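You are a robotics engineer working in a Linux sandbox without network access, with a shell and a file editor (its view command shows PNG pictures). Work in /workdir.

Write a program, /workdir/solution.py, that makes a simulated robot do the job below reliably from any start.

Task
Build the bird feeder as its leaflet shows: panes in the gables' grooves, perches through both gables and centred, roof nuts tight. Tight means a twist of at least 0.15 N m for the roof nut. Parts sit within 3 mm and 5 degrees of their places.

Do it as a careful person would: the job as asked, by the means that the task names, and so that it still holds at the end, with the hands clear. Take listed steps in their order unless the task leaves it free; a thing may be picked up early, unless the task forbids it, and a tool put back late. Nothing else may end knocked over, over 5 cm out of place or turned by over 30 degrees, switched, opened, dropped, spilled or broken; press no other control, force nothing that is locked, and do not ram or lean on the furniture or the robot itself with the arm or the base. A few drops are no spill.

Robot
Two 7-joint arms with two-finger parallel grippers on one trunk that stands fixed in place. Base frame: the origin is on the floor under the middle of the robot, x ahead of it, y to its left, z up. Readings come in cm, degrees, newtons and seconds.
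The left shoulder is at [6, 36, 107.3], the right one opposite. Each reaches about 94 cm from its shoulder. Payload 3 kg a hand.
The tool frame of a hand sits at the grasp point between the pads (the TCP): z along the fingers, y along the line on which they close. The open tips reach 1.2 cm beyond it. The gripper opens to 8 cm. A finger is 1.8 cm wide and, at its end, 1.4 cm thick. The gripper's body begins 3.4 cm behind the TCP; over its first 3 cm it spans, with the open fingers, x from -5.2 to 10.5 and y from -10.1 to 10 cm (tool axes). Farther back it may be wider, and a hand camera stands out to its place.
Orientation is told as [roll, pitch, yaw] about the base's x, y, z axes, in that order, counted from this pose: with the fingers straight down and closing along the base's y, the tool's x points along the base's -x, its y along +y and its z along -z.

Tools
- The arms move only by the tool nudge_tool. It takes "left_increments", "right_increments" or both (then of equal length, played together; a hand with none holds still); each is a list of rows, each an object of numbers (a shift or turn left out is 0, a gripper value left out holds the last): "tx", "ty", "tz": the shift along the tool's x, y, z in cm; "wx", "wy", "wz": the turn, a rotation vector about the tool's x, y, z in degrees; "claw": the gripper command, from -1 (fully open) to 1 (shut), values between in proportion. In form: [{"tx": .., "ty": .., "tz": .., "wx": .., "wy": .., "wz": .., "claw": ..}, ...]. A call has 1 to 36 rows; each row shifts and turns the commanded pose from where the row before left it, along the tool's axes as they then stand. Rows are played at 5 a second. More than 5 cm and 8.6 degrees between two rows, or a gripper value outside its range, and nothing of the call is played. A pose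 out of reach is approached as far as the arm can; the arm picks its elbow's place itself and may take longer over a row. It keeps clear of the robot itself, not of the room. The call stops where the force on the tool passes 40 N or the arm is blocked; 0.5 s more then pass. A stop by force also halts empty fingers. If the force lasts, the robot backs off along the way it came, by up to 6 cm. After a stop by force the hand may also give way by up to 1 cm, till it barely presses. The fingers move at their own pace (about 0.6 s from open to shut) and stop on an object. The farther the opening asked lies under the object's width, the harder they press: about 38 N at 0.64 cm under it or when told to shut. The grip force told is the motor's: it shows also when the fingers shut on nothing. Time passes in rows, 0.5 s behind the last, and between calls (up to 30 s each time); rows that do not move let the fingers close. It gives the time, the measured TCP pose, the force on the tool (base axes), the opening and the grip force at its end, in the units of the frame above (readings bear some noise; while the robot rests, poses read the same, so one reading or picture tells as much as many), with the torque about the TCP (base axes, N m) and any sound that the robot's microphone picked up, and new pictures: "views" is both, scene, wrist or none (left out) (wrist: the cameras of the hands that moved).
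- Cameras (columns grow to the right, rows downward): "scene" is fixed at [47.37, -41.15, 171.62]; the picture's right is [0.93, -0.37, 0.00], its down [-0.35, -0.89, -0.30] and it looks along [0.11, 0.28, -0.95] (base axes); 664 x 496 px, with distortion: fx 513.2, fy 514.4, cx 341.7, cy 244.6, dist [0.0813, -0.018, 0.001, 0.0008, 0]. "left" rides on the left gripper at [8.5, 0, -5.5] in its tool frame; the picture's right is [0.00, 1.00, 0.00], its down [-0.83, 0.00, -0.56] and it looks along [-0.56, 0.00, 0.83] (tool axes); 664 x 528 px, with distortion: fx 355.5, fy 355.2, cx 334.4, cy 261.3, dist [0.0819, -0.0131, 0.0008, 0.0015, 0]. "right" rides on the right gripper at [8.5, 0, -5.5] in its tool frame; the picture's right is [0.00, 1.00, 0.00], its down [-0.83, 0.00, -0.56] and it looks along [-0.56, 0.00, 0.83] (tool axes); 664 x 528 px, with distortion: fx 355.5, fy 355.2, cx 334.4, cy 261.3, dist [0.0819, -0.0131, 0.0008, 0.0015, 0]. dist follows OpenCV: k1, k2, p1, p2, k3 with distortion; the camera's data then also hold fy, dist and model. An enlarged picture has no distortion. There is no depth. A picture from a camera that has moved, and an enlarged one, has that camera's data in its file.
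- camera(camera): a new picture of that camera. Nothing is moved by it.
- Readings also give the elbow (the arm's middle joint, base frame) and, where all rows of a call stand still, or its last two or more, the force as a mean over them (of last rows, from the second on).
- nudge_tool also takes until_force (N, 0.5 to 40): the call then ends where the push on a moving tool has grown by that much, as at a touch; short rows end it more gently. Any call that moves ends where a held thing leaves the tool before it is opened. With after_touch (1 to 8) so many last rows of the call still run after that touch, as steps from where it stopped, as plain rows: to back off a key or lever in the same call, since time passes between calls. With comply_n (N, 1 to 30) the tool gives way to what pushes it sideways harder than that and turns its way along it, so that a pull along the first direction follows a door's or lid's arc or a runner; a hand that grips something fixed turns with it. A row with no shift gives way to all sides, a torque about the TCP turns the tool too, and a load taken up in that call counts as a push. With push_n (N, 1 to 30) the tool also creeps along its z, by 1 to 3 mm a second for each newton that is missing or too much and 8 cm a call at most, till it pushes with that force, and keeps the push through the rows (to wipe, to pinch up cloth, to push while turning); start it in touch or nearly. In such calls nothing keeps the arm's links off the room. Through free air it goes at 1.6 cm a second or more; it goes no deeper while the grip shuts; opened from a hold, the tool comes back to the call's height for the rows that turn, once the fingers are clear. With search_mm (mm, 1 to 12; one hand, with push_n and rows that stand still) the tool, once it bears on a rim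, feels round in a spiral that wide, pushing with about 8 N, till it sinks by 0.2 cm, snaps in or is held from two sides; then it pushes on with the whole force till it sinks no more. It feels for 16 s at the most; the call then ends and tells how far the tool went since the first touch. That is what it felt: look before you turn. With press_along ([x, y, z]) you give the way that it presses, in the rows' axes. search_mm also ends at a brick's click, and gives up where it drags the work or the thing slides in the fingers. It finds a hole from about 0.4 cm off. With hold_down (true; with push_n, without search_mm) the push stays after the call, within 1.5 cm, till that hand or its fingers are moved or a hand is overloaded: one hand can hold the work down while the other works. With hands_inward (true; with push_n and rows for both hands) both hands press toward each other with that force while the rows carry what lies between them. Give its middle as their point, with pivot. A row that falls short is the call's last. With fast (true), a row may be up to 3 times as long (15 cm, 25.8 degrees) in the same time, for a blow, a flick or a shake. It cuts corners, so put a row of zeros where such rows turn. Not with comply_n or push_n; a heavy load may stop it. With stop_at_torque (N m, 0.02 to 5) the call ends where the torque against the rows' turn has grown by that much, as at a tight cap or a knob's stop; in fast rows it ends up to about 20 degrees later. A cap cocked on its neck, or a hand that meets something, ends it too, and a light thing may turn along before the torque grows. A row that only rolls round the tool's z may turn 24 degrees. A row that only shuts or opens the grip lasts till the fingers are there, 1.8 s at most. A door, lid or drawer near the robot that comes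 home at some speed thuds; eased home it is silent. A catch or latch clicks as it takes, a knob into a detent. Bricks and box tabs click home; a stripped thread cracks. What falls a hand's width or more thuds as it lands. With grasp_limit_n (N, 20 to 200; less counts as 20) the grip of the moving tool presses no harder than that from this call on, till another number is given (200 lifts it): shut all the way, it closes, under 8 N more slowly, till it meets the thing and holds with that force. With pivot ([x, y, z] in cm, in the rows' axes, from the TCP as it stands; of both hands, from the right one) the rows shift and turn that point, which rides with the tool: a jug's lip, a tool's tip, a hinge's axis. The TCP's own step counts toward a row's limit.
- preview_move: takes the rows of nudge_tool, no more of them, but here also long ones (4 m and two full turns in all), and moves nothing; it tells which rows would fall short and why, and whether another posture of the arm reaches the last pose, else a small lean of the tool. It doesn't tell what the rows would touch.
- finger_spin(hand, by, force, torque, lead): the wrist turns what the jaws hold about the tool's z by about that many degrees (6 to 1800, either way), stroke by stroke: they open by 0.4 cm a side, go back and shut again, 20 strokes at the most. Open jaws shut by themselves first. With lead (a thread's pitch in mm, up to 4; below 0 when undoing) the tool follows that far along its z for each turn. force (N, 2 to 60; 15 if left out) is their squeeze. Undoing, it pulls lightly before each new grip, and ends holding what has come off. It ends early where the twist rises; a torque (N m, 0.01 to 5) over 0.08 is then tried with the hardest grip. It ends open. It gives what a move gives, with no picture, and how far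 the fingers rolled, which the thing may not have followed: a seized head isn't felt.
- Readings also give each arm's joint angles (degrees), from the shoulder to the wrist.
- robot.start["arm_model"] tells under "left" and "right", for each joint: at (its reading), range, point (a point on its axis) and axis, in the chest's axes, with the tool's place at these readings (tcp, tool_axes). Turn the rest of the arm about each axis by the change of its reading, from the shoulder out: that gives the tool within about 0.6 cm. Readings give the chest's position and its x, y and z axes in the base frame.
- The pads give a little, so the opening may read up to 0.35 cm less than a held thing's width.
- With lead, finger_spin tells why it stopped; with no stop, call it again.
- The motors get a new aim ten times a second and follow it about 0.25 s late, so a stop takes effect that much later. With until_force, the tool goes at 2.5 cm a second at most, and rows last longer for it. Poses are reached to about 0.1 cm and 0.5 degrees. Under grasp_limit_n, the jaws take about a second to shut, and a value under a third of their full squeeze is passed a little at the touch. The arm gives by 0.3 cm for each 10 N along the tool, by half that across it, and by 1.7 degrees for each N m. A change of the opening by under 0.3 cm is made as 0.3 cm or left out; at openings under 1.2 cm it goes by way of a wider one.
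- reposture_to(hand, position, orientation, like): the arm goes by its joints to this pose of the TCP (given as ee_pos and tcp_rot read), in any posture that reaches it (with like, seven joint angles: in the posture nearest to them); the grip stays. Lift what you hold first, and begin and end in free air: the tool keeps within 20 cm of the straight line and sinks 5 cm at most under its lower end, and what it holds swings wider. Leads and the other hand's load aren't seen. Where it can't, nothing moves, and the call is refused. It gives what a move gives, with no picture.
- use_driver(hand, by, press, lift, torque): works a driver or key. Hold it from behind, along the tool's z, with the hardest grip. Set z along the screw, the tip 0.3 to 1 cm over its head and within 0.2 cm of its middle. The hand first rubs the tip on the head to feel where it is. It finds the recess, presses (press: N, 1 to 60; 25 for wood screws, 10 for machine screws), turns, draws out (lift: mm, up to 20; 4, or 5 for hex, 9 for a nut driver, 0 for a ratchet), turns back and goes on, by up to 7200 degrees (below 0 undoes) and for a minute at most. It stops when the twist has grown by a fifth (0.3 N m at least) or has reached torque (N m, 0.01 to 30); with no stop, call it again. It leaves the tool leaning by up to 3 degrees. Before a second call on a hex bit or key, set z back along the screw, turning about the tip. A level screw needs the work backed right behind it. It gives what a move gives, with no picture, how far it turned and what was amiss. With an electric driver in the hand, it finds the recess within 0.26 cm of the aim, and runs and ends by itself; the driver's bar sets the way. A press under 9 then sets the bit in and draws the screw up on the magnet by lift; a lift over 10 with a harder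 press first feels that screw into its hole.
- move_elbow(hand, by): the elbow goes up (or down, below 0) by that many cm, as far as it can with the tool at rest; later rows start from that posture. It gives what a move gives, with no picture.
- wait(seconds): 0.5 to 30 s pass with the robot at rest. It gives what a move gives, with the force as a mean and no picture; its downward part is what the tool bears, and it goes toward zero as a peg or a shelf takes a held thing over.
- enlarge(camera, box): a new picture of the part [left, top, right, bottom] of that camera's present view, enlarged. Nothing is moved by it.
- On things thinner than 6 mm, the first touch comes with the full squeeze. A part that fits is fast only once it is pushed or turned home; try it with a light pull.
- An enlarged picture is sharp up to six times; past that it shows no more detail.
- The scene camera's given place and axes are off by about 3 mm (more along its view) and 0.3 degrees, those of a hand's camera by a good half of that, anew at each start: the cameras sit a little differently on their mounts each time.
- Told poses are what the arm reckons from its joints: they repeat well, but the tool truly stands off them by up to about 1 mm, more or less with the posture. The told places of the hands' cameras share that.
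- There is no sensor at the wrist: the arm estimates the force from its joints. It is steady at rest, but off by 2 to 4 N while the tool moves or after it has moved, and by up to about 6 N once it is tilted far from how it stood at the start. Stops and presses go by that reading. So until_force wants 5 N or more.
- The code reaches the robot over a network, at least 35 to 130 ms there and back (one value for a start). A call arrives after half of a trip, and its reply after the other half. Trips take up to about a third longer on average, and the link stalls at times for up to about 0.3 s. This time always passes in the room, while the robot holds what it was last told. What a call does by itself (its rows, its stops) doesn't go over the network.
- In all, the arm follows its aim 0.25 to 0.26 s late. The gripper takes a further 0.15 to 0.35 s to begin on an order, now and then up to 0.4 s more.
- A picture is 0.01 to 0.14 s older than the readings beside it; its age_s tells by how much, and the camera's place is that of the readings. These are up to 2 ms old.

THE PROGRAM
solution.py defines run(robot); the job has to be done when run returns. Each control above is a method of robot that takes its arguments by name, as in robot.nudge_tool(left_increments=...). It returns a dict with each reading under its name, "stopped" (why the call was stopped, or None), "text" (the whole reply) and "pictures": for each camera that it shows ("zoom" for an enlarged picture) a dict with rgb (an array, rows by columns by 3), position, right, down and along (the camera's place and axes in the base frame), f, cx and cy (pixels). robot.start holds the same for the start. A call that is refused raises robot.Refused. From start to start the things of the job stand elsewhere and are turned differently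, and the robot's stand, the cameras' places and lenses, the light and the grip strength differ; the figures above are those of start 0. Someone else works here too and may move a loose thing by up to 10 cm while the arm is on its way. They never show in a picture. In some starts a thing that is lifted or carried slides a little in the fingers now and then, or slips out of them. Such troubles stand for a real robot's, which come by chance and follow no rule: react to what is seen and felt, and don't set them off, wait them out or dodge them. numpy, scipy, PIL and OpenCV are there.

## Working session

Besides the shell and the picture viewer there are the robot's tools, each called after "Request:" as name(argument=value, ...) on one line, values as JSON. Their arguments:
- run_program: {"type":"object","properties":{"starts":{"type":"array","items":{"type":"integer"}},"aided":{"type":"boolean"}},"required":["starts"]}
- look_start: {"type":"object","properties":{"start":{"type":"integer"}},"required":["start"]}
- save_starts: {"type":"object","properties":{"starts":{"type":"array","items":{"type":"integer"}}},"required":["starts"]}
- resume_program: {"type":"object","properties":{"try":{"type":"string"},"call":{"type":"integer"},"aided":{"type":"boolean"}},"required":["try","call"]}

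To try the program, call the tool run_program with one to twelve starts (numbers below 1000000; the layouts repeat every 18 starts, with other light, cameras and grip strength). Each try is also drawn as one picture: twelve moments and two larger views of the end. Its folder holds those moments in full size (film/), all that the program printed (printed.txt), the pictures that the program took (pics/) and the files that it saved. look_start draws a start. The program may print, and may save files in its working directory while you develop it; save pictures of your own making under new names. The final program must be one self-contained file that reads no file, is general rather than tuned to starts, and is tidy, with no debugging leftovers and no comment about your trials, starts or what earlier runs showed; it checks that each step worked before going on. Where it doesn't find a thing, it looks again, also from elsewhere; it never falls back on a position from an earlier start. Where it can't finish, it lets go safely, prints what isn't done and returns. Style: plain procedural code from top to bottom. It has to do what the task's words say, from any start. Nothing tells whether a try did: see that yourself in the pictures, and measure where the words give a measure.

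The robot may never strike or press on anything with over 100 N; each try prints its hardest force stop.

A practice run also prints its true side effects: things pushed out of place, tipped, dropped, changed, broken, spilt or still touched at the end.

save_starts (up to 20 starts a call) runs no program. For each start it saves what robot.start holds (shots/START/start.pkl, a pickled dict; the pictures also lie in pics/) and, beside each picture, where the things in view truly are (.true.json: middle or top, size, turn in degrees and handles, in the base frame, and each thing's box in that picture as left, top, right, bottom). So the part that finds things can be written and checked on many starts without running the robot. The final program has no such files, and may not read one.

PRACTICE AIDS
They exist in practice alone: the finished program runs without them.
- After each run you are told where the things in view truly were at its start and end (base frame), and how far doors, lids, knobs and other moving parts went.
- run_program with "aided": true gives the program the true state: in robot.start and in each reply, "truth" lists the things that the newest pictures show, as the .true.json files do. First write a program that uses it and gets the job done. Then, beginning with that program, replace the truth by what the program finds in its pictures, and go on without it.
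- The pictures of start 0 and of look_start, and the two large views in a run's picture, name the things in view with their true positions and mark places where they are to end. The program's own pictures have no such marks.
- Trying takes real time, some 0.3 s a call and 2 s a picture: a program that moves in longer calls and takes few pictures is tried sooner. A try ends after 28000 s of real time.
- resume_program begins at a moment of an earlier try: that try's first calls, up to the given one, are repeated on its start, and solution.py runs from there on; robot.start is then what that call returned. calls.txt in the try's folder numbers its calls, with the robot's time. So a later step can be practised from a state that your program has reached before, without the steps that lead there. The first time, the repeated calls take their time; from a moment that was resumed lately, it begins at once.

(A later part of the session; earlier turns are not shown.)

```bash
cd /workdir && cat p/40_job.py | sed -n 1,520p
```

```text
# ---------------------------------------------------------------- the parts, their grips and their seats

TRIES = 12
SLACK = 1.6             # how much wider than a part the jaws come to it
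TIGHT = 0.15            # N m
PITCH, STROKE = 0.1, 110
BAR_TOP = 15.6
THREAD_START, THREAD_LENGTH = 0.36, 1.35    # below a rod's tip: where a nut takes, and where the shank begins
STEADY = (0.02, 0.04)   # the sway of a camera whose picture is to tell where things are
ON_TABLE = (0.4, 0.4, 0.06, 0.1, 0.1, 2.5)
IN_HAND = [(0.3, 0.04, 0.3, 0.3, 3, 0.3), (0.6, 0.12, 0.6, 4, 8, 1.5)]
IN_SEAT = [(0.15, 0.05, 0.3, 1, 1, 0.5)]
IN_EARS = [(along, 0.05, 0.05, 0.1, 0.3, 0.3) for along in (0.08, 0.4, 1.5)]


def grips(width, places, leans=(0,), yaws=(0,)):
    """Grips as (the tool's pose in the part's frame, cost, width), from (x, z, cost), leans and yaws."""
    return [(frame((x, 0, z), (0, 0, yaw)) @ frame(turn=(0, lean, 0)) @ DOWN, cost + abs(lean) / 5, width)
            for x, z, cost in places for lean in leans for yaw in yaws]


def pinches(axis, width, xs, zs):
    """Places where a part may be pinched from any side, as (the axis along which the jaws shut, width, point)."""
    return [(axis, width, (x, 0, z)) for x in sorted({*xs, *np.negative(xs)}) for z in zs]


def seats(places, yaws=(0, 180)):
    """Seats in the frame of the feeder's floor, each with the poses in which a part may take it."""
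    return [[frame(place, (0, 0, yaw)) for yaw in yaws] for place in places]


# entry: how far before its seat a part first meets the feeder; short: how far before it the hand lets go;
# sinks: how much lower it comes to rest; grips: those with which it can be brought to its seat
PARTS = {
    'floor': {'grips': grips(0.6, [(ROD_X, 14.3, 0)], (0, -15, 15), (90, 270))
              + grips(0.6, [(ROD_X, 14.3, 1)], (0, -15, 15), (0, 180)),
              'pinches': []},
    'ramp': {'entry': ROD_TOP - 2, 'short': 6.8,
             'grips': grips(3.4, [(-1.45, 1.4, 0), (-1.45, 1.65, 1)]),
             'pinches': pinches(1, 3.4, (0, 2.5, 4, 5.2), [0.6]) + pinches(2, 2, (0, 2.5, 5.2), [1]),
             'seats': seats([(0, 0, 2)])},
    'fence': {'entry': 1.2, 'short': 0,
              'grips': grips(0.6, [(0, 3.8, 0), (0, 2.8, -1)]),
              'pinches': pinches(2, 3.15, (0, 1.2, 2.4, 3.6, 4.6), [1.64])
              + pinches(1, 0.6, (0, 2.4, 4.6), (0.9, 1.64, 2.4)),
              'seats': seats([(0, 4.6, 0.8), (0, -4.6, 0.8)])},
    'gable': {'entry': 1.1, 'short': 0,
              'grips': [grip for s, yaw in ((1, 0), (-1, 180)) for grip in
                        grips(1.2, [(-3.9 * s, 9.2, 0)], (0, -10, -20, -30, -40, -50), (yaw,))
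                        + grips(1.2, [(3.9 * s, 9.2, 1)], (0, 10, 20, 30, 40, 50), (yaw,))],
              'pinches': pinches(2, 3.4, [6.45], [2.9]) + pinches(1, 1.2, [6.2], [2.9]) + pinches(1, 1.2, [4], (6.5, 9))
              + pinches(1, 1.2, (0, 2.5), (1.2, 10)),
              'seats': seats([(6.8, 0, 0.9)], (90,)) + seats([(-6.8, 0, 0.9)], (-90,))},
    'pane': {'entry': 7.6, 'short': 0,
             'grips': grips(0.3, [(0, 6.4, 0)], (0, -10, 10, 20)),
             'pinches': pinches(2, 7, (0, 0.9, 1.8, 2.7, 3.6, 4.5, 5.5), [3.5])
             + pinches(1, 0.3, (0, 2.8, 5.6), (0.9, 3.5, 6.1)),
             'seats': seats([(0, 2.6, 4.38), (0, -2.6, 4.38)])},
    'perch': {'entry': 16.9, 'short': 2.6, 'sinks': 0.08,
              'grips': grips(0.9, [(8.3, 0, 0), (8.3, 0.82, 1)], yaws=(0, 180)),
              'pinches': pinches(1, 0.9, (0, 2, 4, 6, 8.3), [0]),
              'seats': [[frame((0, 6.4 * s, 3.78), (-roll * s, 0, 0)) @ HALF_TURN for roll in (4, 8, 14)]
                        for s in (1, -1)]},
    'roof': {'entry': 3.8, 'short': 0,
             'grips': grips(1.8, [(0, 5.3, 0)]),
             'pinches': pinches(1, 1.8, (0, 3, 6, 8.5), [4.6]),
             'seats': seats([(0, 0, 9.6)])},
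    'bar': {'entry': ROD_TOP - 14.8, 'short': 0,
            'grips': grips(1.6, [(0, 1.38, 0)]),
            'pinches': pinches(1, 1.6, (0, 3, 4.7), [0.4]) + pinches(2, 0.8, (3, 4.7), [0.4])
            + pinches(0, 2.8, [0], [2.4]),
            'seats': seats([(0, 0, 14.8)])},
    'nut': {'entry': 0, 'short': 0, 'sinks': ROD_TOP - BAR_TOP,
            'grips': grips(2.2, [(0, 1.9, 0)]),
            'pinches': pinches(1, 2.2, [0], [1.25]),
            'seats': seats([(ROD_X, 0, ROD_TOP), (-ROD_X, 0, ROD_TOP)], (STROKE / 2,))},
}
STEPS = ['ramp', 'fence 1', 'fence 2', 'gable 1', 'gable 2', 'pane 1', 'pane 2', 'perch 1', 'perch 2', 'roof', 'bar',
         'nut 1', 'nut 2']
LAST_CHECKS = ['nut 1', 'perch 1', 'perch 2']      # tightening the other nut may have disturbed these
SMALL = ['bar', 'nut 1', 'nut 2']
FOR_GOOD, UPRIGHT, AS_IT_LIES = range(3)            # how well a part is put aside


def part_of(name):
    return PARTS[kind_of(name)]


def feeder():
    """The floor and all that stands on it."""
    return ['floor'] + list(riders('floor'))


def loose(but=None):
    """The small parts that are known to lie about."""
    return [name for name in SMALL if name in WORLD and name not in feeder() + [but]]


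def free_seats(name):
    """The poses in the floor's frame in which a part may take one of the seats that are left for it."""
    taken = [seat for other, seat in SEATED.items() if kind_of(other) == kind_of(name)]
    return [seat for variants in part_of(name).get('seats', ()) for seat in variants
            if all(apart(seat, other)[0] > 2 for other in taken)]


def finished_feeder(site):
    """The poses of all parts of a feeder that stands at this site."""
    places = {f'{kind} {i}': seat[0] for kind, part in PARTS.items() for i, seat in enumerate(part.get('seats', ()), 7)}
    return {'floor 7': site, **{name: site @ seat for name, seat in places.items()}}


# ---------------------------------------------------------------- finding

def first_places():
    """The parts that come in the rack and on the rest, each with its holder and its pose there."""
    places = {name: ('rack', frame((x, 0, 0.68 if 'gable' in name else 0.6), (0, 0, 90)))
              for name, x in RACK_SLOTS.items()}
    return {**places, 'perch 1': ('rest', frame((0, 2.1, 1.61))), 'perch 2': ('rest', frame((0, -2.1, 1.61)))}


def riders(holder):
    """The parts that stand in or on a thing, with their poses in its frame."""
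    stored = {name: place for name, (other, place) in STORED.items() if other == holder}
    return {**SEATED, **stored} if holder == 'floor' else stored


def lose(name):
    """Notes that a thing is to be looked for, first of all near its last place."""
    LOST[name] = middle_of(name, WORLD[name])[:3, 3]
    STORED.pop(name, None)


def groups():
    """What is to be seen on the table: each group maps names to poses in a frame on the table top."""
    names = ['rack', 'rest', 'floor'] + sorted(STEPS, key=lambda name: name != 'roof')
    away = list(SEATED) + list(STORED) + [name for name, _ in HELD.values()]
    return [{name: frame((0, 0, 0.45 * (kind_of(name) == 'perch'))), **riders(name)}
            for name in names if name not in away]


def overview(places):
    """Pictures of the table from high above, one for each (hand, x, y)."""
    pictures = []
    for hand, x, y in places:
        if abs(reading(OTHER[hand], 'ee_pos')[1] - y) < 38:
            park(OTHER[hand])
        travel(hand, frame((x, y, 114), (0, 12, 0)) @ DOWN, opening=8, exactly=False)
        raise_elbow(hand)
        pictures.append(dict(with_colours(snapshot(hand)), place=(hand, x, y)))
        if (hand, x, y) in BEFORE:
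            pictures[-1]['changed'] = changes(pictures[-1], BEFORE[hand, x, y])
    return pictures


def try_pose(group, pose, pictures):
    """Fits a group near a pose; gives the share of its edges that was found and the poses of all things."""
    start = {**WORLD, **{name: pose @ place for name, place in group.items()}}
    poses, found, _ = fit(pictures, [(list(group), frame(pose[:3, 3]), (0.5, 0.5, 0.03, 0.05, 0.05, 3))], start)
    return np.mean(sorted(found.values())[-6:]), poses


def still_there(group, pictures):
    """Whether the pictures show a group where it was last seen, and about as well; its poses are brought up to date."""
    name = next(iter(group))
    if name not in WORLD or name in LOST:
        return False
    needed = max(SHARES.get(name, 0) - 0.2, 0.52)
    SHARES[name], poses = try_pose(group, at_rest(name, WORLD[name]) @ inv(group[name]), pictures)
    if SHARES[name] > needed:
        WORLD.update(poses)
    return SHARES[name] > needed


def close_views(name, pose):
    """Pictures of a part's surroundings from its left, from the front and from its right."""
    middle, pictures = middle_of(name, pose)[:3, 3], []
    around = middle + block(-1, 1, -1, 1, -0.3, 0.3) * (2 + np.ptp(shape_of(name)['corners'], axis=0).max() / 2)
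    for bearing in (100, 180, 260):
        view = viewpoint((*middle[:2], max(middle[2], TABLE + 2)), bearing, 60, 33)
        hand = nearest_hand(view[None])
        park(OTHER[hand])
        travel(hand, within_reach(hand, view), opening=8, exactly=False)
        pictures.append(with_colours(snapshot(hand, around)))
    return pictures


def look_alikes(name, pose):
    """The poses of a part that may be mistaken for this one."""
    centre = frame(shape_of(name)['middle'])
    poses = list(pose @ centre @ frame(turn=180 * np.eye(4, 3, -1)) @ inv(centre))
    if kind_of(name) == 'nut':
        attitudes = [(0, 0), (0, 180)] + [(yaw, 90) for yaw in range(0, 360, 15)]
        poses += [middle_of(name, pose) @ frame(turn=(0, 0, yaw)) @ frame(turn=(0, pitch, 0)) @ inv(centre)
                  for yaw, pitch in attitudes]
    return [pose for pose in poses if kind_of(name) != 'fence' or pose[2, 2] > -0.5]


def likely_places(name, pictures, sightings):
    """Points where a missing part may be: where things have changed or have its colour, and under where it fell."""
    places = changed_places(name, pictures)
    clusters = [(middle_of(name, pose)[:3, 3], 0.8, len(places) // 8 + 20) for pose in sightings]
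    clusters += [((*LOST[name][:2], TABLE + 4), 2.5, len(places) // 2 + 50)] if name in LOST else []
    places = np.vstack([places] + [at + RANDOM.normal(size=(count, 3)) * spread for at, spread, count in clusters])
    for other, pose in WORLD.items():
        if kind_of(other) == kind_of(name) == 'nut':
            places = places[norm(places - pose[:3, 3]) > 4]
    return places


def find_tumbled(name, pictures, sightings, last):
    """Looks for a part that may lie any way up, and then at the likeliest places from close by."""
    places, visited = likely_places(name, pictures, sightings), []
    guesses = sightings + [pose @ frame((x, 0, 0)) for pose in last for x in (0, -1, 1, -2, 2, -3, 3)]
    guesses += [shifted(WORLD['floor'] @ seat, max(left, 0) * way_out(name)) for seat in free_seats(name)
                for left in (0, part_of(name)['entry'] - THREAD_LENGTH) if name in LOST and 'floor' in WORLD]
    guesses += improved(name, pictures, any_way_up(name, places)) if len(places) else []
    for pose, share in ranked_fits(name, pictures, guesses):
        middle = middle_of(name, pose)[:3, 3]
        new = middle[0] < STATE['back'] - 1.5 and all(norm(middle - other) > 3 for other in visited)
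        if new and share > 0.4 and len(visited) < 3:
            visited.append(middle)
            views, near = close_views(name, pose), middle + RANDOM.normal(size=(500, 3)) * 0.7
            pose, _ = ranked_fits(name, views, [pose] + improved(name, views, any_way_up(name, near)))[0]
            pose, share = ranked_fits(name, views, look_alikes(name, pose))[0]
            if share > (0.5 if kind_of(name) == 'pane' else 0.62) and middle_of(name, pose)[0, 3] < STATE['back']:
                bodies = [([name], middle_of(name, pose), (0.05, 0.05, 0.05, 0.5, 0.5, 0.5))]
                bodies += [([holder, *riders(holder)], WORLD[holder], np.divide(ON_TABLE, 2))
                           for holder in ('floor', 'rack') if holder in WORLD]
                poses = fit(views, bodies, {**WORLD, name: pose})[0]
                return {**poses, name: at_rest(name, poses[name])}
    return None


def find(group, pictures):
    """Looks for a group all over the table and notes its poses; tells whether it was found."""
    last = {name: WORLD.pop(name) for name in group if name in WORLD}
    name, results = next(iter(group)), []
    candidates = likely_poses(group, pictures)
    if len(group) > 1 and name in last:
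        candidates.append((max([colour for colour, _ in candidates], default=0.5), last[name]))
    for colour, pose in candidates:
        pose = pose @ HALF_TURN if name == 'floor' and pose[0, 0] < 0 else pose
        if colour > 0.25 and all(apart(pose, other)[0] > 1.5 for other in WORLD.values()):
            share, poses = try_pose(group, pose, pictures)
            results.append(((share > 0.6) * share * (0.5 + colour), poses))
    merit, result = max(results, key=lambda entry: entry[0], default=(0, None))
    result = result if merit else None
    if BEFORE and len(group) == 1 and kind_of(name) in PARTS:
        result = find_tumbled(name, pictures, [poses[name] for _, poses in results], last.values())
    WORLD.update(result or last)
    return result is not None


OVERVIEWS = [[('left', 60, 8), ('right', 60, -36)], [('right', 64, -16)], [('left', 52, -4), ('right', 66, -46)]]


def survey(needed):
    """Checks that everything lies where it was last seen, and looks for what does not.

    A small part that stays hidden is no hindrance until it is needed.
    """
    missing, seen = [group for group in groups() if not HELD or 'floor' in group], []
    for places in OVERVIEWS:
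        if missing:
            pictures = overview(places)
            seen += pictures
            if 'top' not in STATE:
                map_table(pictures)
            missing = [group for group in missing if not still_there(group, pictures)]
            missing = [group for group in missing if not find(group, pictures)]
            missing = [group for group in missing if list(group) not in (['rack'], ['rest'])]
    for name in (next(iter(group)) for group in missing):
        if name in needed or name not in SMALL:
            raise Trouble(f'the {kind_of(name)} is not to be found')
        WORLD.pop(name, None)
    if not HELD:
        LOST.clear()
        BEFORE.clear()
        BEFORE.update({picture['place']: picture for picture in seen})
        map_clutter(seen)


def refine(hand, names):
    """Corrects the pose of a group of things from a new picture; tells whether it is still there."""
    picture = snapshot(hand, corners_of(names), STEADY)
    poses, found, _ = fit([picture], [(names, frame(WORLD[names[0]][:3, 3]), ON_TABLE)])
    there = max(found.values()) > (0.5 if kind_of(names[0]) == 'pane' else 0.68)
    if there:
        WORLD.update(poses)
    return there


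def calibrate(hand):
    """Finds how the hand's camera sits on its mount by looking at the floor with the wrist turned four ways."""
    park(OTHER[hand])
    centre, pictures = WORLD['floor'][:3, 3], []
    bearing = posture(hand, raised(WORLD['floor'], 20) @ DOWN)[1]
    for twist, aside in ((85, 3), (-5, -3), (-95, 3), (-185, -3)):
        pose = frame(centre + (0, 0, 20.5), (0, 0, bearing + SIDE[hand] * twist)) @ frame((-2, aside, 0)) @ DOWN
        travel(hand, within_reach(hand, pose), opening=8)
        pictures.append(dict(snapshot(hand, corners_of(['floor'])), station=hand))
    rough = frame(np.mean([inv(p['pose']) @ aligned(p, ['floor'], 0.4)['pose'] for p in pictures], axis=0)[:3, 3])
    poses, found, offsets = fit([dict(p, pose=p['pose'] @ rough) for p in pictures],
                                [(feeder(), WORLD['floor'], (0.5, 0.5, 0.04, 0.08, 0.08, 3))],
                                reaches=(0.5, 0.35, 0.25, 0.18, 0.12, 0.08, 0.08))
    if found['floor'] < 0.7:
        raise Trouble('the floor is not where it was put')
    WORLD.update(poses)
    MOUNT[hand] = rough @ offsets[hand]


# ---------------------------------------------------------------- planning

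def turns_of(name):
    """The turns about the vertical that leave a thing as it is."""
    return yawed({'gable': [0], 'nut': range(0, 360, 20)}.get(kind_of(name), [0, 180]))


def can_be_had(name, options, most=np.inf):
    """Those ways to take a part that a hand reaches and has room for, cheapest first; only one of each family.

    A way has the tool's pose in the part's frame when it comes ('take') and once the jaws are shut ('grip').
    """
    poses = WORLD[name] @ np.array([option['take'] for option in options] + [frame()])
    everything, others = obstacles(), obstacles([name])
    points = everything[norm(everything - WORLD[name][:3, 3]) < 30]
    failed = sum(3 * (np.linalg.norm((poses - pose)[:, :3, 1:] * (3, 3, 1), axis=(1, 2)) < 1.5)
                 for pose in MISSED.get(name, ()))
    spans = np.array([option['opening'] / 2 + 1.45 for option in options] + [0])
    tips = poses[:, 2] @ (0, 0, 1.2, 1) - 0.9 * np.abs(poses[:, 2, 0]) - spans * np.abs(poses[:, 2, 1])
    scraping = 10 * np.maximum(TABLE + 0.12 - tips, 0)
    costs = {hand: strain(hand, poses) + detour(hand, poses) + failed + scraping for hand in HANDS}
    cheapest = np.minimum(*costs.values())[:-1] + [option['cost'] for option in options]
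    ways, families = [], set()
    for i in np.argsort(cheapest)[:np.isfinite(cheapest).sum()]:
        option, family = options[i], options[i].get('family', i)
        if family not in families and len(families) < most and over_table(poses[i], option['opening']):
            room = clearance(poses[i], option['opening'], points, 12 * option['up'])
            caught = np.abs(carry(inv(poses[i]), others) + (0, 0, 1.1)) < (0.9, option['opening'] / 2, 2.3)
            if room > 0.12 and not caught.all(axis=1).any():
                families.add(family)
                ways += [dict(option, hand=hand, cost=option['cost'] + cost[i] + 6 * max(0.7 - room, 0))
                         for hand, cost in costs.items()
                         if cost[i] < np.inf and arm_room(hand, poses[i], everything) > 0]
    return sorted(ways, key=lambda way: way['cost'])


def upward(pose):
    """The steepest way in which the jaws can leave a pose without moving across their gap."""
    return unit((0, 0, 1) - pose[2, 1] * pose[:3, 1])


def usual_ways(name):
    """Ways to take a part with one of its own grips. At the edge of reach the jaws may come a little tilted."""
    tilts = (0,) if kind_of(name) in ('floor', 'nut') else np.arange(-10, 10.1, 2.5)
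    options = []
    for (grip, cost, width), turn, tilt in itertools.product(part_of(name)['grips'], turns_of(name), tilts):
        pose = WORLD[name] @ turn @ grip
        if pose[2, 2] < -0.4:
            options.append({'take': turn @ frame(turn=(tilt, 0, 0)) @ grip, 'grip': grip, 'cost': cost + 2 * abs(tilt),
                            'width': width, 'opening': width + SLACK + 2 * abs(np.radians(tilt)) * grip[2, 3],
                            'up': upward(pose)})
    return can_be_had(name, options)


def around(axis, point, step):
    """Poses of the tool at a point that shut along an axis, from all sides and with the camera either way."""
    jaws = frame(point, [(0, 0, 90), (0, 0, 0), (90, 0, 0)][axis])
    return [jaws @ frame(turn=(0, angle, 0)) @ turn for angle in range(0, 360, step) for turn in (frame(), HALF_TURN)]


def other_ways(name):
    """Ways to pinch a part however it lies. Jaws that come askew turn it, unless they hold it by its rim."""
    options, spins = [], turns_of(name)[:9] if kind_of(name) == 'nut' else [frame()]
    skews = [(0, 0)] + [(tilt, 0) for tilt in (-8, 8, -16, 16, -24, 24)] + [(0, yaw) for yaw in (-12, 12, -25, 25)]
    places = part_of(name)['pinches']
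    for (axis, width, point), (s, spin), (tilt, yaw) in itertools.product(places, enumerate(spins), skews):
        skew, slant, by_rim = frame(turn=(tilt, 0, yaw)), np.radians(abs(tilt + yaw)), width > 2.5 and tilt != 0
        opening = 1.2 + (width if by_rim else width / np.cos(slant) + 1.8 * np.tan(slant))
        depths = [(frame((0, 0, reach - 1.2 + by_rim * width / 2 * np.sin(slant))), 2 * (1.2 - reach))
                  for reach in (1.2, 0.6, 0.36, 0.22, 0.1) if reach + by_rim * width * np.sin(slant) < 2]
        for side, jaws in enumerate(around(axis, point, 15)) if opening < 8.3 else ():
            pose = WORLD[name] @ spin @ jaws @ skew
            if pose[2, 2] < -0.45 and abs(pose[2, 1]) < 0.65:
                cost = abs(point[0]) / 5 + (abs(tilt) + abs(yaw) / 2) / 4 + 8 * (1 + pose[2, 2])
                options += [{'take': spin @ jaws @ skew @ depth, 'grip': (jaws @ skew if by_rim else jaws) @ depth,
                             'cost': cost + shallow, 'width': width, 'opening': min(opening, 8), 'up': upward(pose),
                             'family': (axis, s, side), 'pinch': True} for depth, shallow in depths]
    return can_be_had(name, options, 24)


def plan(name, ways, goals, approach=(0, 0, 12), short=0):
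    """The best of the ways to take a thing for bringing it to one of the goal poses, or None if there is none."""
    options, points, rooms, best = [], obstacles([name]), {}, {'cost': np.inf}
    for way in ways:
        ends = shifted(np.array(goals), short * unit(np.array(approach))) @ way['grip']
        costs = strain(way['hand'], ends) + strain(way['hand'], shifted(ends, approach) if approach[2] < 1 else ends)
        if 'up' in way:
            costs += np.abs(posture(way['hand'], ends)[2] - posture(way['hand'], WORLD[name] @ way['take'])[2]) / 300
        options += [dict(way, cost=way['cost'] + costs[j], goal=j, end=ends[j])
                    for j in np.nonzero((costs < np.inf) & over_table(ends, way['width'] + SLACK))[0]]
    for option in sorted(options, key=lambda option: option['cost']):
        if option['cost'] < best['cost']:
            key = option['end'].tobytes()
            rooms[key] = rooms.get(key) or clearance(option['end'], min(option['width'] + SLACK, 8), points, approach)
            option['cost'] += 6 * max(0.7 - rooms[key], 0) if rooms[key] > 0.12 else np.inf
            best = min(best, option, key=lambda option: option['cost'])
    return best if best['cost'] < np.inf else None


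def room_map(points):
    """For each cell of the table the distance to the nearest of the points, seen from above."""
    free = np.ones(GRID.shape[:2], np.uint8)
    cells = np.clip(np.rint((points[:, :2] - GRID[0, 0, :2]) / CELL).astype(int), 0, np.array(free.shape) - 1)
    free[tuple(cells.T)] = 0
    return cv2.distanceTransform(cv2.erode(free, np.ones((2, 2))), cv2.DIST_L2, 5) * CELL


def least(room, poses, points):
    """The least value of a map of the table under the points, for each of many poses."""
    return lookup(room, ((carry(poses, points)[..., :2] - GRID[0, 0, :2]) / CELL)[..., ::-1]).min(axis=-1)


def patch(x0, x1, y0, y1):
    """Points all over a level oblong."""
    xs, ys = np.linspace(x0, x1, int(x1 - x0) + 2), np.linspace(y0, y1, int(y1 - y0) + 2)
    return np.array([(x, y, 0) for x in xs for y in ys])


def in_the_way(name, sites):
    """Whether a part lies where the floor would stand at each of the sites."""
    return least(room_map(cloud_of(name, WORLD[name])), sites, patch(-8.5, 8.5, -5.7, 5.7)) < 1.2


# Oblongs round the floor that are to be free from some height on, each with its leeway: for the feeder itself, for
# the perches on their way in, and for the fingers and the body of a hand that puts a fence in.
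WORK_ROOM = [((-9.5, 9.5, -7.5, 7.5), -1, 0), ((-28, -9, -8, 8), -1, 2), ((-1.5, 1.5, -8.8, 8.8), 4, 0),
             ((-3.5, 3.5, -15, 15), 7.7, 0.5)]


def choose_site():
    """Where to build: pointing at the robot, so that the perches go in from the front, and in both arms' reach."""
    cells = GRID[::2, ::2][STATE['rim'][::2, ::2] > 8]
    sites = np.concatenate([frame(cells, (0, 0, yaw)) for yaw in (0, -8, 8, -16, 16)])
    sites = sites[least(STATE['rim'], sites, patch(-8.5, 8.5, -5.7, 5.7)) > 1.2]
    points, room = obstacles(['floor', 'ramp'] + SMALL), np.inf
    for area, height, leeway in WORK_ROOM:
        room = np.minimum(room, least(room_map(points[points[:, 2] > TABLE + height]), sites, patch(*area)) + leeway)
    cost = np.where(room > 0.7, np.maximum(4 - room, 0) ** 2, np.inf) + np.abs(np.degrees(sites[:, 1, 0])) / 6
    for hand in HANDS:
        for place in ((6.8, 3.9 * SIDE[hand], 10), (0, -4.6 * SIDE[hand], 5), (4.4, 0, 18)):
            cost += np.maximum(posture(hand, sites @ frame(place) @ DOWN)[0] - 67.5, 0) ** 2
    for name in loose() + ['ramp']:
        movable = usual_ways(name) or other_ways(name)
        cost[in_the_way(name, sites)] += (6 if name == 'ramp' else 1) if movable else np.inf
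    if not np.isfinite(cost).any():
        raise Trouble('there is no room to build')
    return sites[np.argmin(cost)]


def fit_for_later(name, pose, site, margin=0.0):
    """Whether a small part that lies at this pose is out of the way and can be taken once the feeder stands."""
    local = cloud_of(name, inv(site) @ pose)
    if pose[2, 2] < 0.9 or np.any((np.abs(local[:, 1]) < 8.6 + margin) & (local[:, 0] < 10.6 + margin)
                                  & ((local[:, 0] > -10.6 - margin) | (local[:, 2] > 2.2))):
        return False
    later = {other: place for other, place in WORLD.items() if other in SMALL + ['rack', 'rest'] and other != name}
    later.update(finished_feeder(site))
    for x in (-ROD_X, ROD_X):       # tightening the first nut turns the feeder about that nut's rod
        later[f'roof {x}'] = later['roof 7'] @ frame((x, 0, 0), (0, 0, -12)) @ frame((-x, 0, 0))
    points = obstacles(poses=later)
    grip, _, width = part_of(name)['grips'][0]
    return any(strain(hand, take) < 6 - 5 * margin and arm_room(hand, take, points) > 0.5 + margin
               and clearance(take, width + SLACK, points) > 0.6 + margin
               for take in pose @ turns_of(name) @ grip for hand in HANDS)


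def free_spots(name, site):
    """Free places for a small part outside the floor's site, the roomiest near by first."""
    cells = GRID[::2, ::2][STATE['rim'][::2, ::2] > 1.5]
    yaws = (0,) if kind_of(name) == 'nut' else (0, 45, 90, 135)
    spots = np.concatenate([frame(cells, (0, 0, yaw)) for yaw in yaws])
    size = np.abs(shape_of(name)['corners']).max(axis=0)
    points = np.vstack([obstacles([name]), carry(site, patch(-9.5, 9.5, -7.5, 7.5))])
    room = np.minimum(least(room_map(points), spots, patch(-size[0], size[0], -size[1], size[1])),
                      least(STATE['rim'], spots, patch(-size[0], size[0], -size[1], size[1])))
    cost = np.maximum(3.5 - room, 0) ** 2 + norm(spots[:, :3, 3] - site[:3, 3]) / 12
    return spots[[i for i in np.argsort(cost) if room[i] > 1.0]]


# ---------------------------------------------------------------- taking and putting down

def holding(hand):
    """Whether the jaws still stand as wide as the thing that they shut on."""
    return GAPS[hand][0] < reading(hand, 'finger_gap') < GAPS[hand][1]


def shut_on(hand, width, pinch=False):
    """Shuts the jaws; tells whether they hold something of about that width."""
    set_opening(hand, 0)
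    GAPS[hand] = (max(width - 0.25 - 0.7 * pinch, 0.43 * width), min(width + 0.25 + 0.9 * pinch, 1.4 * width))
    return holding(hand)


def expect_held(hand):
    if not holding(hand):
        raise Trouble(f'the {kind_of(HELD[hand][0])} is not in the hand')


def take(name, choice):
    """Looks at the thing from close above, grips it and lifts it a little."""
    hand, up = choice['hand'], choice['up']
    park(OTHER[hand])
    travel(hand, within_reach(hand, shifted(WORLD[name] @ choice['take'], 7 * up)), opening=choice['opening'])
    if not refine(hand, feeder() if name == 'floor' else [name]):
        thought = WORLD[name]
        if name in STORED:      # it may have been moved with its holder
            SHARES[STORED[name][0]] = 1
            survey([name])
```

```bash
cd /workdir && cat p/40_job.py | sed -n 520,900p
```

```text
            survey([name])
        if apart(thought, WORLD[name])[0] < 0.6:
            lose(name)
        raise Trouble(f'the {kind_of(name)} is not where it was')
    goal = WORLD[name] @ choice['take']
    MISSED.setdefault(name, []).append(goal)
    last_steps = [shifted(goal, height * up) for height in np.linspace(2.2, 0, 10)]
    if not (glide(hand, shifted(goal, 2.4 * up)) or play(hand, last_steps, until_force=9)):
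        settle(hand, goal, 0.4 * up, 0.08)
    elif apart(tool(hand), goal)[0] > 0.3:
        glide(hand, within_reach(hand, shifted(goal, 7 * up)))
        raise Trouble(f'the hand met something on its way to the {kind_of(name)}')
    shut_on(hand, choice['width'], 'pinch' in choice)
    HELD[hand], STATE['taken from'] = (name, inv(choice['grip'])), WORLD[name]
    STORED.pop(name, None)
    expect_held(hand)
    MISSED[name].pop()
    glide(hand, within_reach(hand, shifted(tool(hand), 3 * up)), 0.6)
    expect_held(hand)


def let_go(hand, slack=SLACK):
    set_opening(hand, min(reading(hand, 'finger_gap') + 0.1 + slack, 8))
    HELD.pop(hand, None)


def set_errand(action, hand, goal=()):
    """Notes what is to be done with the thing in the hand."""
    STATE.update(errand=(action, hand, goal), attempts=0)


def change_grip(hand):
    """Gives up a grip: a part that cannot stand by itself is passed to the other hand, else it is laid down."""
    name = HELD[hand][0]
    set_errand(hand_over if name in first_places() and STATE['errand'][0] is insert else lay_down, hand)
    raise Trouble(f'the {kind_of(name)} needs a new grip')


def finish_errand():
    """Does with the held thing what it was taken for."""
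    while HELD:
        action, hand, goal = STATE['errand']
        STATE['attempts'] += 1
        if STATE['attempts'] > 3 and action is not put_down:
            change_grip(hand)
        park(OTHER[hand])
        action(hand, goal)


def put_down(hand, pose):
    """Sets what the hand holds down on the table and withdraws."""
    name, grip = HELD[hand]
    goal = pose @ inv(grip)
    travel(hand, raised(goal, 2))
    play(hand, list(frame(np.outer(np.arange(1.8, -0.15, -0.15), (0, 0, 1))) @ goal), until_force=7)
    let_go(hand)
    WORLD[name] = pose
    glide(hand, within_reach(hand, raised(goal, 7)))
    if pose[2, 2] < 0.99 or not refine(hand, [name]):
        lose(name)
        raise Trouble(f'the {kind_of(name)} does not stand where it was put')


def lay_down(hand, slots=()):
    """Puts what the hand holds into one of the slots, or else on a free stretch of the table."""
    name, grip = HELD[hand]
    cells, cloud = GRID[::4, ::4][STATE['rim'][::4, ::4] > 3], shape_of(name)['cloud'][::3]
    spots = np.concatenate([frame(cells, (0, 0, yaw)) @ DOWN @ grip for yaw in range(0, 360, 45)])
    spots[:, 2, 3] += 0.1 - lowest(name, spots)
    room = least(np.minimum(room_map(obstacles([name])), STATE['rim']), spots, cloud)
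    spots = spots[np.argsort(strain(hand, spots @ inv(grip)) - 2 * np.minimum(room, 5))[:40]]
    way = {'hand': hand, 'grip': inv(grip), 'width': reading(hand, 'finger_gap'), 'cost': 0}
    for goals in (slots, spots):
        choice = len(goals) and plan(name, [way], goals)
        if choice:
            return put_down(hand, goals[choice['goal']])
    raise Trouble(f'there is no room to put the {kind_of(name)} down')


def move_aside(name, site, at_least):
    """Puts a small part out of the way, if possible upright and where it can stay; tells whether it did.

    A nut that has tumbled is let go at a slant from which it falls upright, or first laid on its side.
    """
    ways, pitches, pose = usual_ways(name) + other_ways(name), [0], WORLD[name]
    if kind_of(name) == 'nut' and pose[2, 2] < 0.9:
        pitches = [15, -15] if pose[2, 2] > -0.5 else [90, -90, 105, -105]
    standing = frame(turn=np.outer(pitches, (0, 1, 0)))
    lying = [frame(turn=(0, 0, -yaw_of(pose))) @ inv(middle_of(name, pose)) @ pose]
    spots = free_spots(name, site) if ways else []
    for level in range(UPRIGHT if name == 'ramp' else FOR_GOOD, at_least + 1):
        tried = []
        for spot in spots:
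            if len(tried) < 150 and all(max(apart(spot, other)) > 1.9 for other in tried):
                tried.append(spot)
                goals = [spot @ turn @ attitude for turn in turns_of(name)
                         for attitude in (lying if level == AS_IT_LIES else standing)]
                goals = [raised(goal, -lowest(name, goal)) for goal in goals]
                choice = (level > FOR_GOOD or fit_for_later(name, spot, site, 0.4)) and plan(name, ways, goals)
                if choice:
                    set_errand(put_down, choice['hand'], goals[choice['goal']])
                    take(name, choice)
                    finish_errand()
                    return True
    return False


@contextlib.contextmanager
def supposing(poses):
    """For planning: the things lie at these poses, and those without one are gone."""
    known = dict(WORLD)
    WORLD.clear()
    WORLD.update({name: pose for name, pose in {**known, **poses}.items() if pose is not None})
    yield
    WORLD.update(known)


def ways_out(name):
    """Shifts over the table that would let a part be pinched, then those that would at least give it more room."""
    pose, shape, points = WORLD[name], shape_of(name), obstacles([name])
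    middle, cloud = middle_of(name, pose), cloud_of(name, pose)
    room, near = np.minimum(room_map(points), STATE['rim'] + 1), points[norm(points - middle[:3, 3]) < 26]

    def gain(shift):
        stretch = min(posture(hand, shifted(middle, shift) @ DOWN)[0] for hand in HANDS)
        spare = lookup(room, ((cloud[:, :2] + shift[:2] - GRID[0, 0, :2]) / CELL)[:, ::-1])
        return np.minimum(spare, 4).mean() - max(stretch - 66, 0) / 5 - norm(shift) / 50

    def sunk(shift):
        local = carry(inv(shifted(pose, shift)), near)
        return np.sum((local @ shape['hull'][:, :3].T + shape['hull'][:, 3]).max(axis=1) < -0.15)

    shifts, now, stuck = [], gain(np.zeros(3)), sunk(np.zeros(3))
    for direction in yawed(range(0, 360, 10))[:, :3, 0]:
        for shift in np.outer(np.arange(1, 18, 0.5), direction):
            if sunk(shift) > stuck + 4 or least(STATE['rim'], shifted(middle, shift), np.zeros((1, 3))) < 3.5:
                break
            shifts.append(shift)
    tried, freeing = [], []
    for shift in sorted(shifts, key=gain, reverse=True):
        if len(tried) < 16 and all(norm(shift - other) > 2 for other in tried):
            tried.append(shift)
            with supposing({name: shifted(pose, shift)}):
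                freeing += [shift] * any(way['cost'] < 9 for way in other_ways(name))
    return freeing + [shift for shift in tried if gain(shift) > now + 0.15]


def fingertip_poses(name, points, count=4000):
    """Hands and poses with which the shut fingertips bear on the top of a part, the best few."""
    cloud, starts = cloud_of(name, WORLD[name]), []
    spots = 0.8 * cloud[RANDOM.integers(len(cloud), size=count)] + 0.2 * cloud.mean(axis=0)
    tops = np.array([cloud[np.argmax(cloud[:, 2] - 3 * norm(cloud[:, :2] - spot[:2]))] for spot in spots])
    leans, yaws = RANDOM.uniform(-32, 32, (count, 3)) * (1, 1, 0), RANDOM.uniform(-180, 180, (count, 1)) * (0, 0, 1)
    lean = norm(leans)
    poses = frame(tops, leans) @ frame(turn=yaws) @ DOWN @ frame(np.outer(1.2 + lean / 60, (0, 0, -1)))
    costs = np.array([strain(hand, poses) for hand in HANDS]) + norm(tops - cloud.mean(axis=0)) + lean / 10
    for side, i in zip(*np.unravel_index(np.argsort(costs, axis=None)[:2000], costs.shape)):
        if costs[side, i] < 18 and len(starts) < 30 and clearance(poses[i], 0, points) > 0.3:
            starts += [(HANDS[side], poses[i])] * int(arm_room(HANDS[side], poses[i], points) > 0)
    return starts


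def stroke(name, hand, start, shift, **press):
    """Moves a part along with the shut fingertips; it has to be looked for afterwards."""
    park(OTHER[hand])
    travel(hand, within_reach(hand, raised(start, 3)), opening=0)
    play(hand, [raised(start, height) for height in np.arange(2.8, -1 if press else -0.1, -0.2)], until_force=6)
    glide(hand, shifted(tool(hand), shift), 0.4, **press)
    glide(hand, within_reach(hand, raised(tool(hand), 6)))
    WORLD[name] = shifted(WORLD[name], shift)
    lose(name)


def shove(name):
    """Pushes a part that lies on the rack along its ribs, so that an end sticks out; tells whether it did."""
    rack, everything, others = WORLD['rack'], obstacles(), obstacles([name])
    cloud = cloud_of(name, inv(rack) @ WORLD[name])
    onward = np.sign(cloud[:, 1].mean())
    choices = (onward, -onward), (4.5, 3.5, 2.5), (0, -20, 20), (0, 180), (0, -0.3, 0.3, -0.6, 0.6), HANDS
    for side, length, lean, yaw, aside, hand in itertools.product(*choices):
        end_face = cloud[side * cloud[:, 1] < np.min(side * cloud[:, 1]) + 0.7]
        x, y = end_face[:, :2].mean(axis=0) + (aside, -2.3 * side)
        z = max(end_face[:, 2].min() + 0.3, 1.2)
        start = rack @ frame((x, y, z), (0, lean, 0)) @ frame((0, 0, 1.2), (0, 0, yaw)) @ DOWN
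        shift = side * length * rack[:3, 1]
        if (max(strain(hand, start), strain(hand, shifted(start, shift))) < 8 and arm_room(hand, start, others) > 0
                and min(clearance(start, 0, everything), clearance(shifted(start, shift), 0, others, -shift)) > 0.2):
            stroke(name, hand, start, shift)
            return True
    return False


def drag(name):
    """Draws a part that is hemmed in toward more room, with the fingertips pressed on it; tells whether it did."""
    x, y, _ = carry(inv(WORLD['rack']), middle_of(name, WORLD[name])[None, :3, 3])[0]
    if lowest(name, WORLD[name]) > 0.35 and abs(x) < 14 and abs(y) < 6:
        return shove(name)
    points = obstacles([name])
    points = points[norm(points - WORLD[name][:3, 3]) < 40]
    with supposing(dict.fromkeys(loose(name))):
        shifts, fixed = ways_out(name), obstacles([name])
    for shift, (hand, start) in itertools.product(shifts, fingertip_poses(name, points)):
        end, goal = shifted(start, shift), shifted(WORLD[name], shift)
        if strain(hand, end) < 8 and clearance(end, 0, fixed, -shift) > 0.3 and arm_room(hand, end, fixed) > 0:
            swept = np.vstack([cloud_of(name, shifted(goal, -part * shift)) for part in (0, 0.3, 0.6)])
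            for small in loose(name):
                if least(room_map(swept), WORLD[small], shape_of(small)['cloud']) < 1:
                    move_aside(small, middle_of(name, goal), AS_IT_LIES)
            stroke(name, hand, start, shift, push_n=7, press_along=list(-start[2, :3]))
            return True
    return False


def clear_away(name, site):
    """Gets a part off the site, or at least to where it can be taken."""
    if move_aside(name, site, AS_IT_LIES):
        return
    if drag(name):
        raise Trouble(f'the {kind_of(name)} had to be drawn out first')
    raise Trouble(f'the {kind_of(name)} cannot be cleared away')


def on_top(name):
    """Whether a part has come to lie on the floor of the feeder or on what stands there."""
    return lowest(name, WORLD[name]) > 1 and in_the_way(name, WORLD['floor'])


def set_up_floor():
    """Clears the building site and stands the floor on it."""
    site = choose_site()
    for name in loose() + ['ramp']:
        if in_the_way(name, site) or on_top(name):
            clear_away(name, site)
    goals = [site, site @ HALF_TURN]
    choice = plan('floor', usual_ways('floor'), goals)
    if not choice:
        raise Trouble('the floor is out of reach')
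    if not any(np.all(np.less(apart(WORLD['floor'], goal), (0.5, 2))) for goal in goals):
        set_errand(put_down, choice['hand'], goals[choice['goal']])
        take('floor', choice)
        finish_errand()
    if WORLD['floor'][0, 0] < 0:
        WORLD['floor'] = WORLD['floor'] @ HALF_TURN


# ---------------------------------------------------------------- assembling

def side_view(hand, names, steep=False):
    """A picture of the things by a hand that stands off to its own side of the feeder."""
    points = corners_of(names)
    bearing, elevation, distance = (120, 55, 48) if steep else (95, 30, 42)
    pose = viewpoint((points.min(axis=0) + points.max(axis=0)) / 2, SIDE[hand] * bearing, elevation, distance)
    if apart(tool(hand), pose)[0] > 4:
        travel(hand, pose, opening=8, exactly=False)
    return snapshot(hand, points)


def hold(hand, pose):
    """Notes that the hand's part is at this pose."""
    name = HELD[hand][0]
    WORLD[name], HELD[hand] = pose, (name, inv(tool(hand)) @ pose)


def search_in_hand(hand, pictures):
    """Finds a held part wherever the fingers may have got hold of it; gives the share of its edges that is seen."""
    name, pictures = HELD[hand][0], [with_colours(picture) for picture in pictures]
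    along = rough_offset(pictures, ([name], WORLD[name], np.array([3, 0.05, 0.05, 0.3, 0.3, 0.3])), WORLD)
    thought, (shifts, turns) = WORLD.pop(name), RANDOM.normal(size=(2, 6000, 3))
    shifts *= np.repeat([(0.5, 0.2, 0.4), (4, 0.2, 0.8)], 3000, axis=0)
    guesses = improved(name, pictures, tool(hand) @ frame(shifts, turns * (7, 20, 5)) @ HELD[hand][1])
    pose, share = ranked_fits(name, pictures, [thought, thought @ frame(along[:3], along[3:])] + guesses)[0]
    spin = rotation_of(inv(thought) @ pose) * (kind_of(name) == 'perch', 0, kind_of(name) == 'nut')
    hold(hand, pose @ frame(turn=-spin) if share > 0.5 else thought)
    return share


def measure(hand):
    """Measures the held part and the feeder against each other."""
    (name, thought), others = HELD[hand], (feeder(), WORLD['floor'], ON_TABLE)
    pictures = [snapshot(hand, corners_of([name] + feeder()), STEADY)]
    for steep in (True, False) if kind_of(name) in ('perch', 'roof') else (False,):
        pictures.append(aligned(side_view(OTHER[hand], [name] + feeder(), steep), feeder() + [name]))
    results = [surest_fit(pictures, name, tool(hand), IN_HAND, others)]
    if results[0][1][name] < (0.66 if kind_of(name) in ('pane', 'roof') else 0.78):
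        search_in_hand(hand, pictures)
        results.append(surest_fit(pictures, name, tool(hand), IN_HAND, others))
    poses, found, _ = max(results, key=lambda result: result[1][name])
    if min(found[name], found['floor']) < 0.5:
        hold(hand, tool(hand) @ thought)
        raise Trouble(f'the {kind_of(name)} and the feeder are not where they should be')
    WORLD.update(poses)
    hold(hand, poses[name])
    if np.any(np.greater(apart(inv(thought), inv(HELD[hand][1])), (2.5, 18))):
        change_grip(hand)


def way_out(name):
    """The direction in which a part leaves its seat."""
    return -WORLD['floor'][:3, 0] if kind_of(name) == 'perch' else np.array([0, 0, 1.0])


def before_seat(hand, seat, distance):
    """The tool's pose that holds its part at this distance before the seat."""
    name, grip = HELD[hand]
    return shifted(WORLD['floor'] @ seat, distance * way_out(name)) @ inv(grip)


def line_up(hand, seat):
    """Brings the held part to just before its seat's entry, and corrects its place from pictures."""
    name = HELD[hand][0]
    hover = part_of(name)['entry'] + 0.7
    travel(hand, within_reach(hand, raised(before_seat(hand, seat, hover + 0.5), 2)))   # the part may have slid down
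    for _ in range(4):
        measure(hand)
        distance, angle = apart(tool(hand), before_seat(hand, seat, hover + 0.5))
        if distance < 0.3 and angle < 1.5:
            break
        settle(hand, before_seat(hand, seat, hover + 0.5), 0.4 * way_out(name))
        expect_held(hand)
    settle(hand, before_seat(hand, seat, hover - 0.3), 0.4 * way_out(name))
    expect_held(hand)


def pushes_feeder(hand, poses):
    """Goes through the poses a few at a time while the other hand watches; stops if the feeder gives way."""
    places = []
    for first in range(0, len(poses) + 10, 10):
        picture = snapshot(OTHER[hand], corners_of(feeder()), STEADY)
        places.append(fit([picture], [(feeder(), WORLD['floor'], (1, 0.4, 0.1, 0.1, 0.1, 2.5))])[0]['floor'])
        if apart(places[0], places[-1])[0] > 0.45:
            return True
        if play(hand, poses[first:first + 10], until_force=8):
            break
    return False


def slide_home(hand, seat):
    """Slides the part in until it bears; gives the distance that is left."""
    name = HELD[hand][0]
    entry, short = part_of(name)['entry'], part_of(name)['short']
    step = entry - THREAD_LENGTH if kind_of(name) in ('ramp', 'roof', 'bar') else np.inf
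    left, end, poses = entry + 0.4, short or -0.25, []
    while left > end:
        circle = np.zeros(3)
        if abs(left - step) < 0.16:     # small circles ease the holes over the step below the rods' threads
            left, angle = left - 0.006, 0.7 * len(poses)
            circle = (0.09 + 0.03 * np.sin(angle / 2.5)) * np.array([np.cos(angle), np.sin(angle), 0])
        else:
            left -= 0.14 if left > entry - 1.4 or left < end + 0.9 else 0.45
        poses.append(shifted(before_seat(hand, seat, max(left, end)), circle))
    if kind_of(name) != 'perch':
        play(hand, poses, until_force=8)
    elif pushes_feeder(hand, poses):
        return np.inf
    return (tool(hand)[:3, 3] - before_seat(hand, seat, short)[:3, 3]) @ way_out(name)


def off_seat(name):
    """How far a part lies off its seat, in the seat's axes, as both hands' cameras see it from the sides."""
    pictures = [side_view(hand, feeder()) for hand in sorted(HANDS, key=lambda h: reading(h, 'ee_pos')[2])]
    others = [other for other in feeder() if other != name]
    WORLD.update(fit(pictures, [(feeder(), WORLD['floor'], (0.5, 0.5, 0.06, 0.1, 0.1, 6))])[0])
    pictures = [aligned(picture, feeder()) for picture in pictures]
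    spreads = IN_EARS if kind_of(name) == 'perch' else IN_SEAT
    poses, found, _ = surest_fit(pictures, name, WORLD[name], spreads, (others, WORLD['floor'], np.divide(ON_TABLE, 4)))
    if found['floor'] < 0.35:
        raise Trouble('the feeder is not where it was')
    offset = inv(poses['floor'] @ SEATED[name]) @ poses[name]
    if found[name] < (0.55 if kind_of(name) == 'perch' else 0.35) or abs(offset[0, 3]) > 0.8:
        SEATED.pop(name)
        lose(name)
        raise Trouble(f'the {kind_of(name)} is not seen in its seat')
    return offset


def centre_perch(name, pose):
    """Takes a perch that lies at this pose in one gable or both by its near end and slides it to the middle."""
    home, out = WORLD['floor'] @ frame(SEATED[name][:3, 3]), way_out(name)
    grip = frame((-9.4, 0, 0), (0, -48, 0)) @ DOWN @ HALF_TURN
    offset = inv(home) @ pose
    askew = np.degrees(np.cross((1, 0, 0), offset[:3, 0] * np.sign(offset[0, 0])))
```

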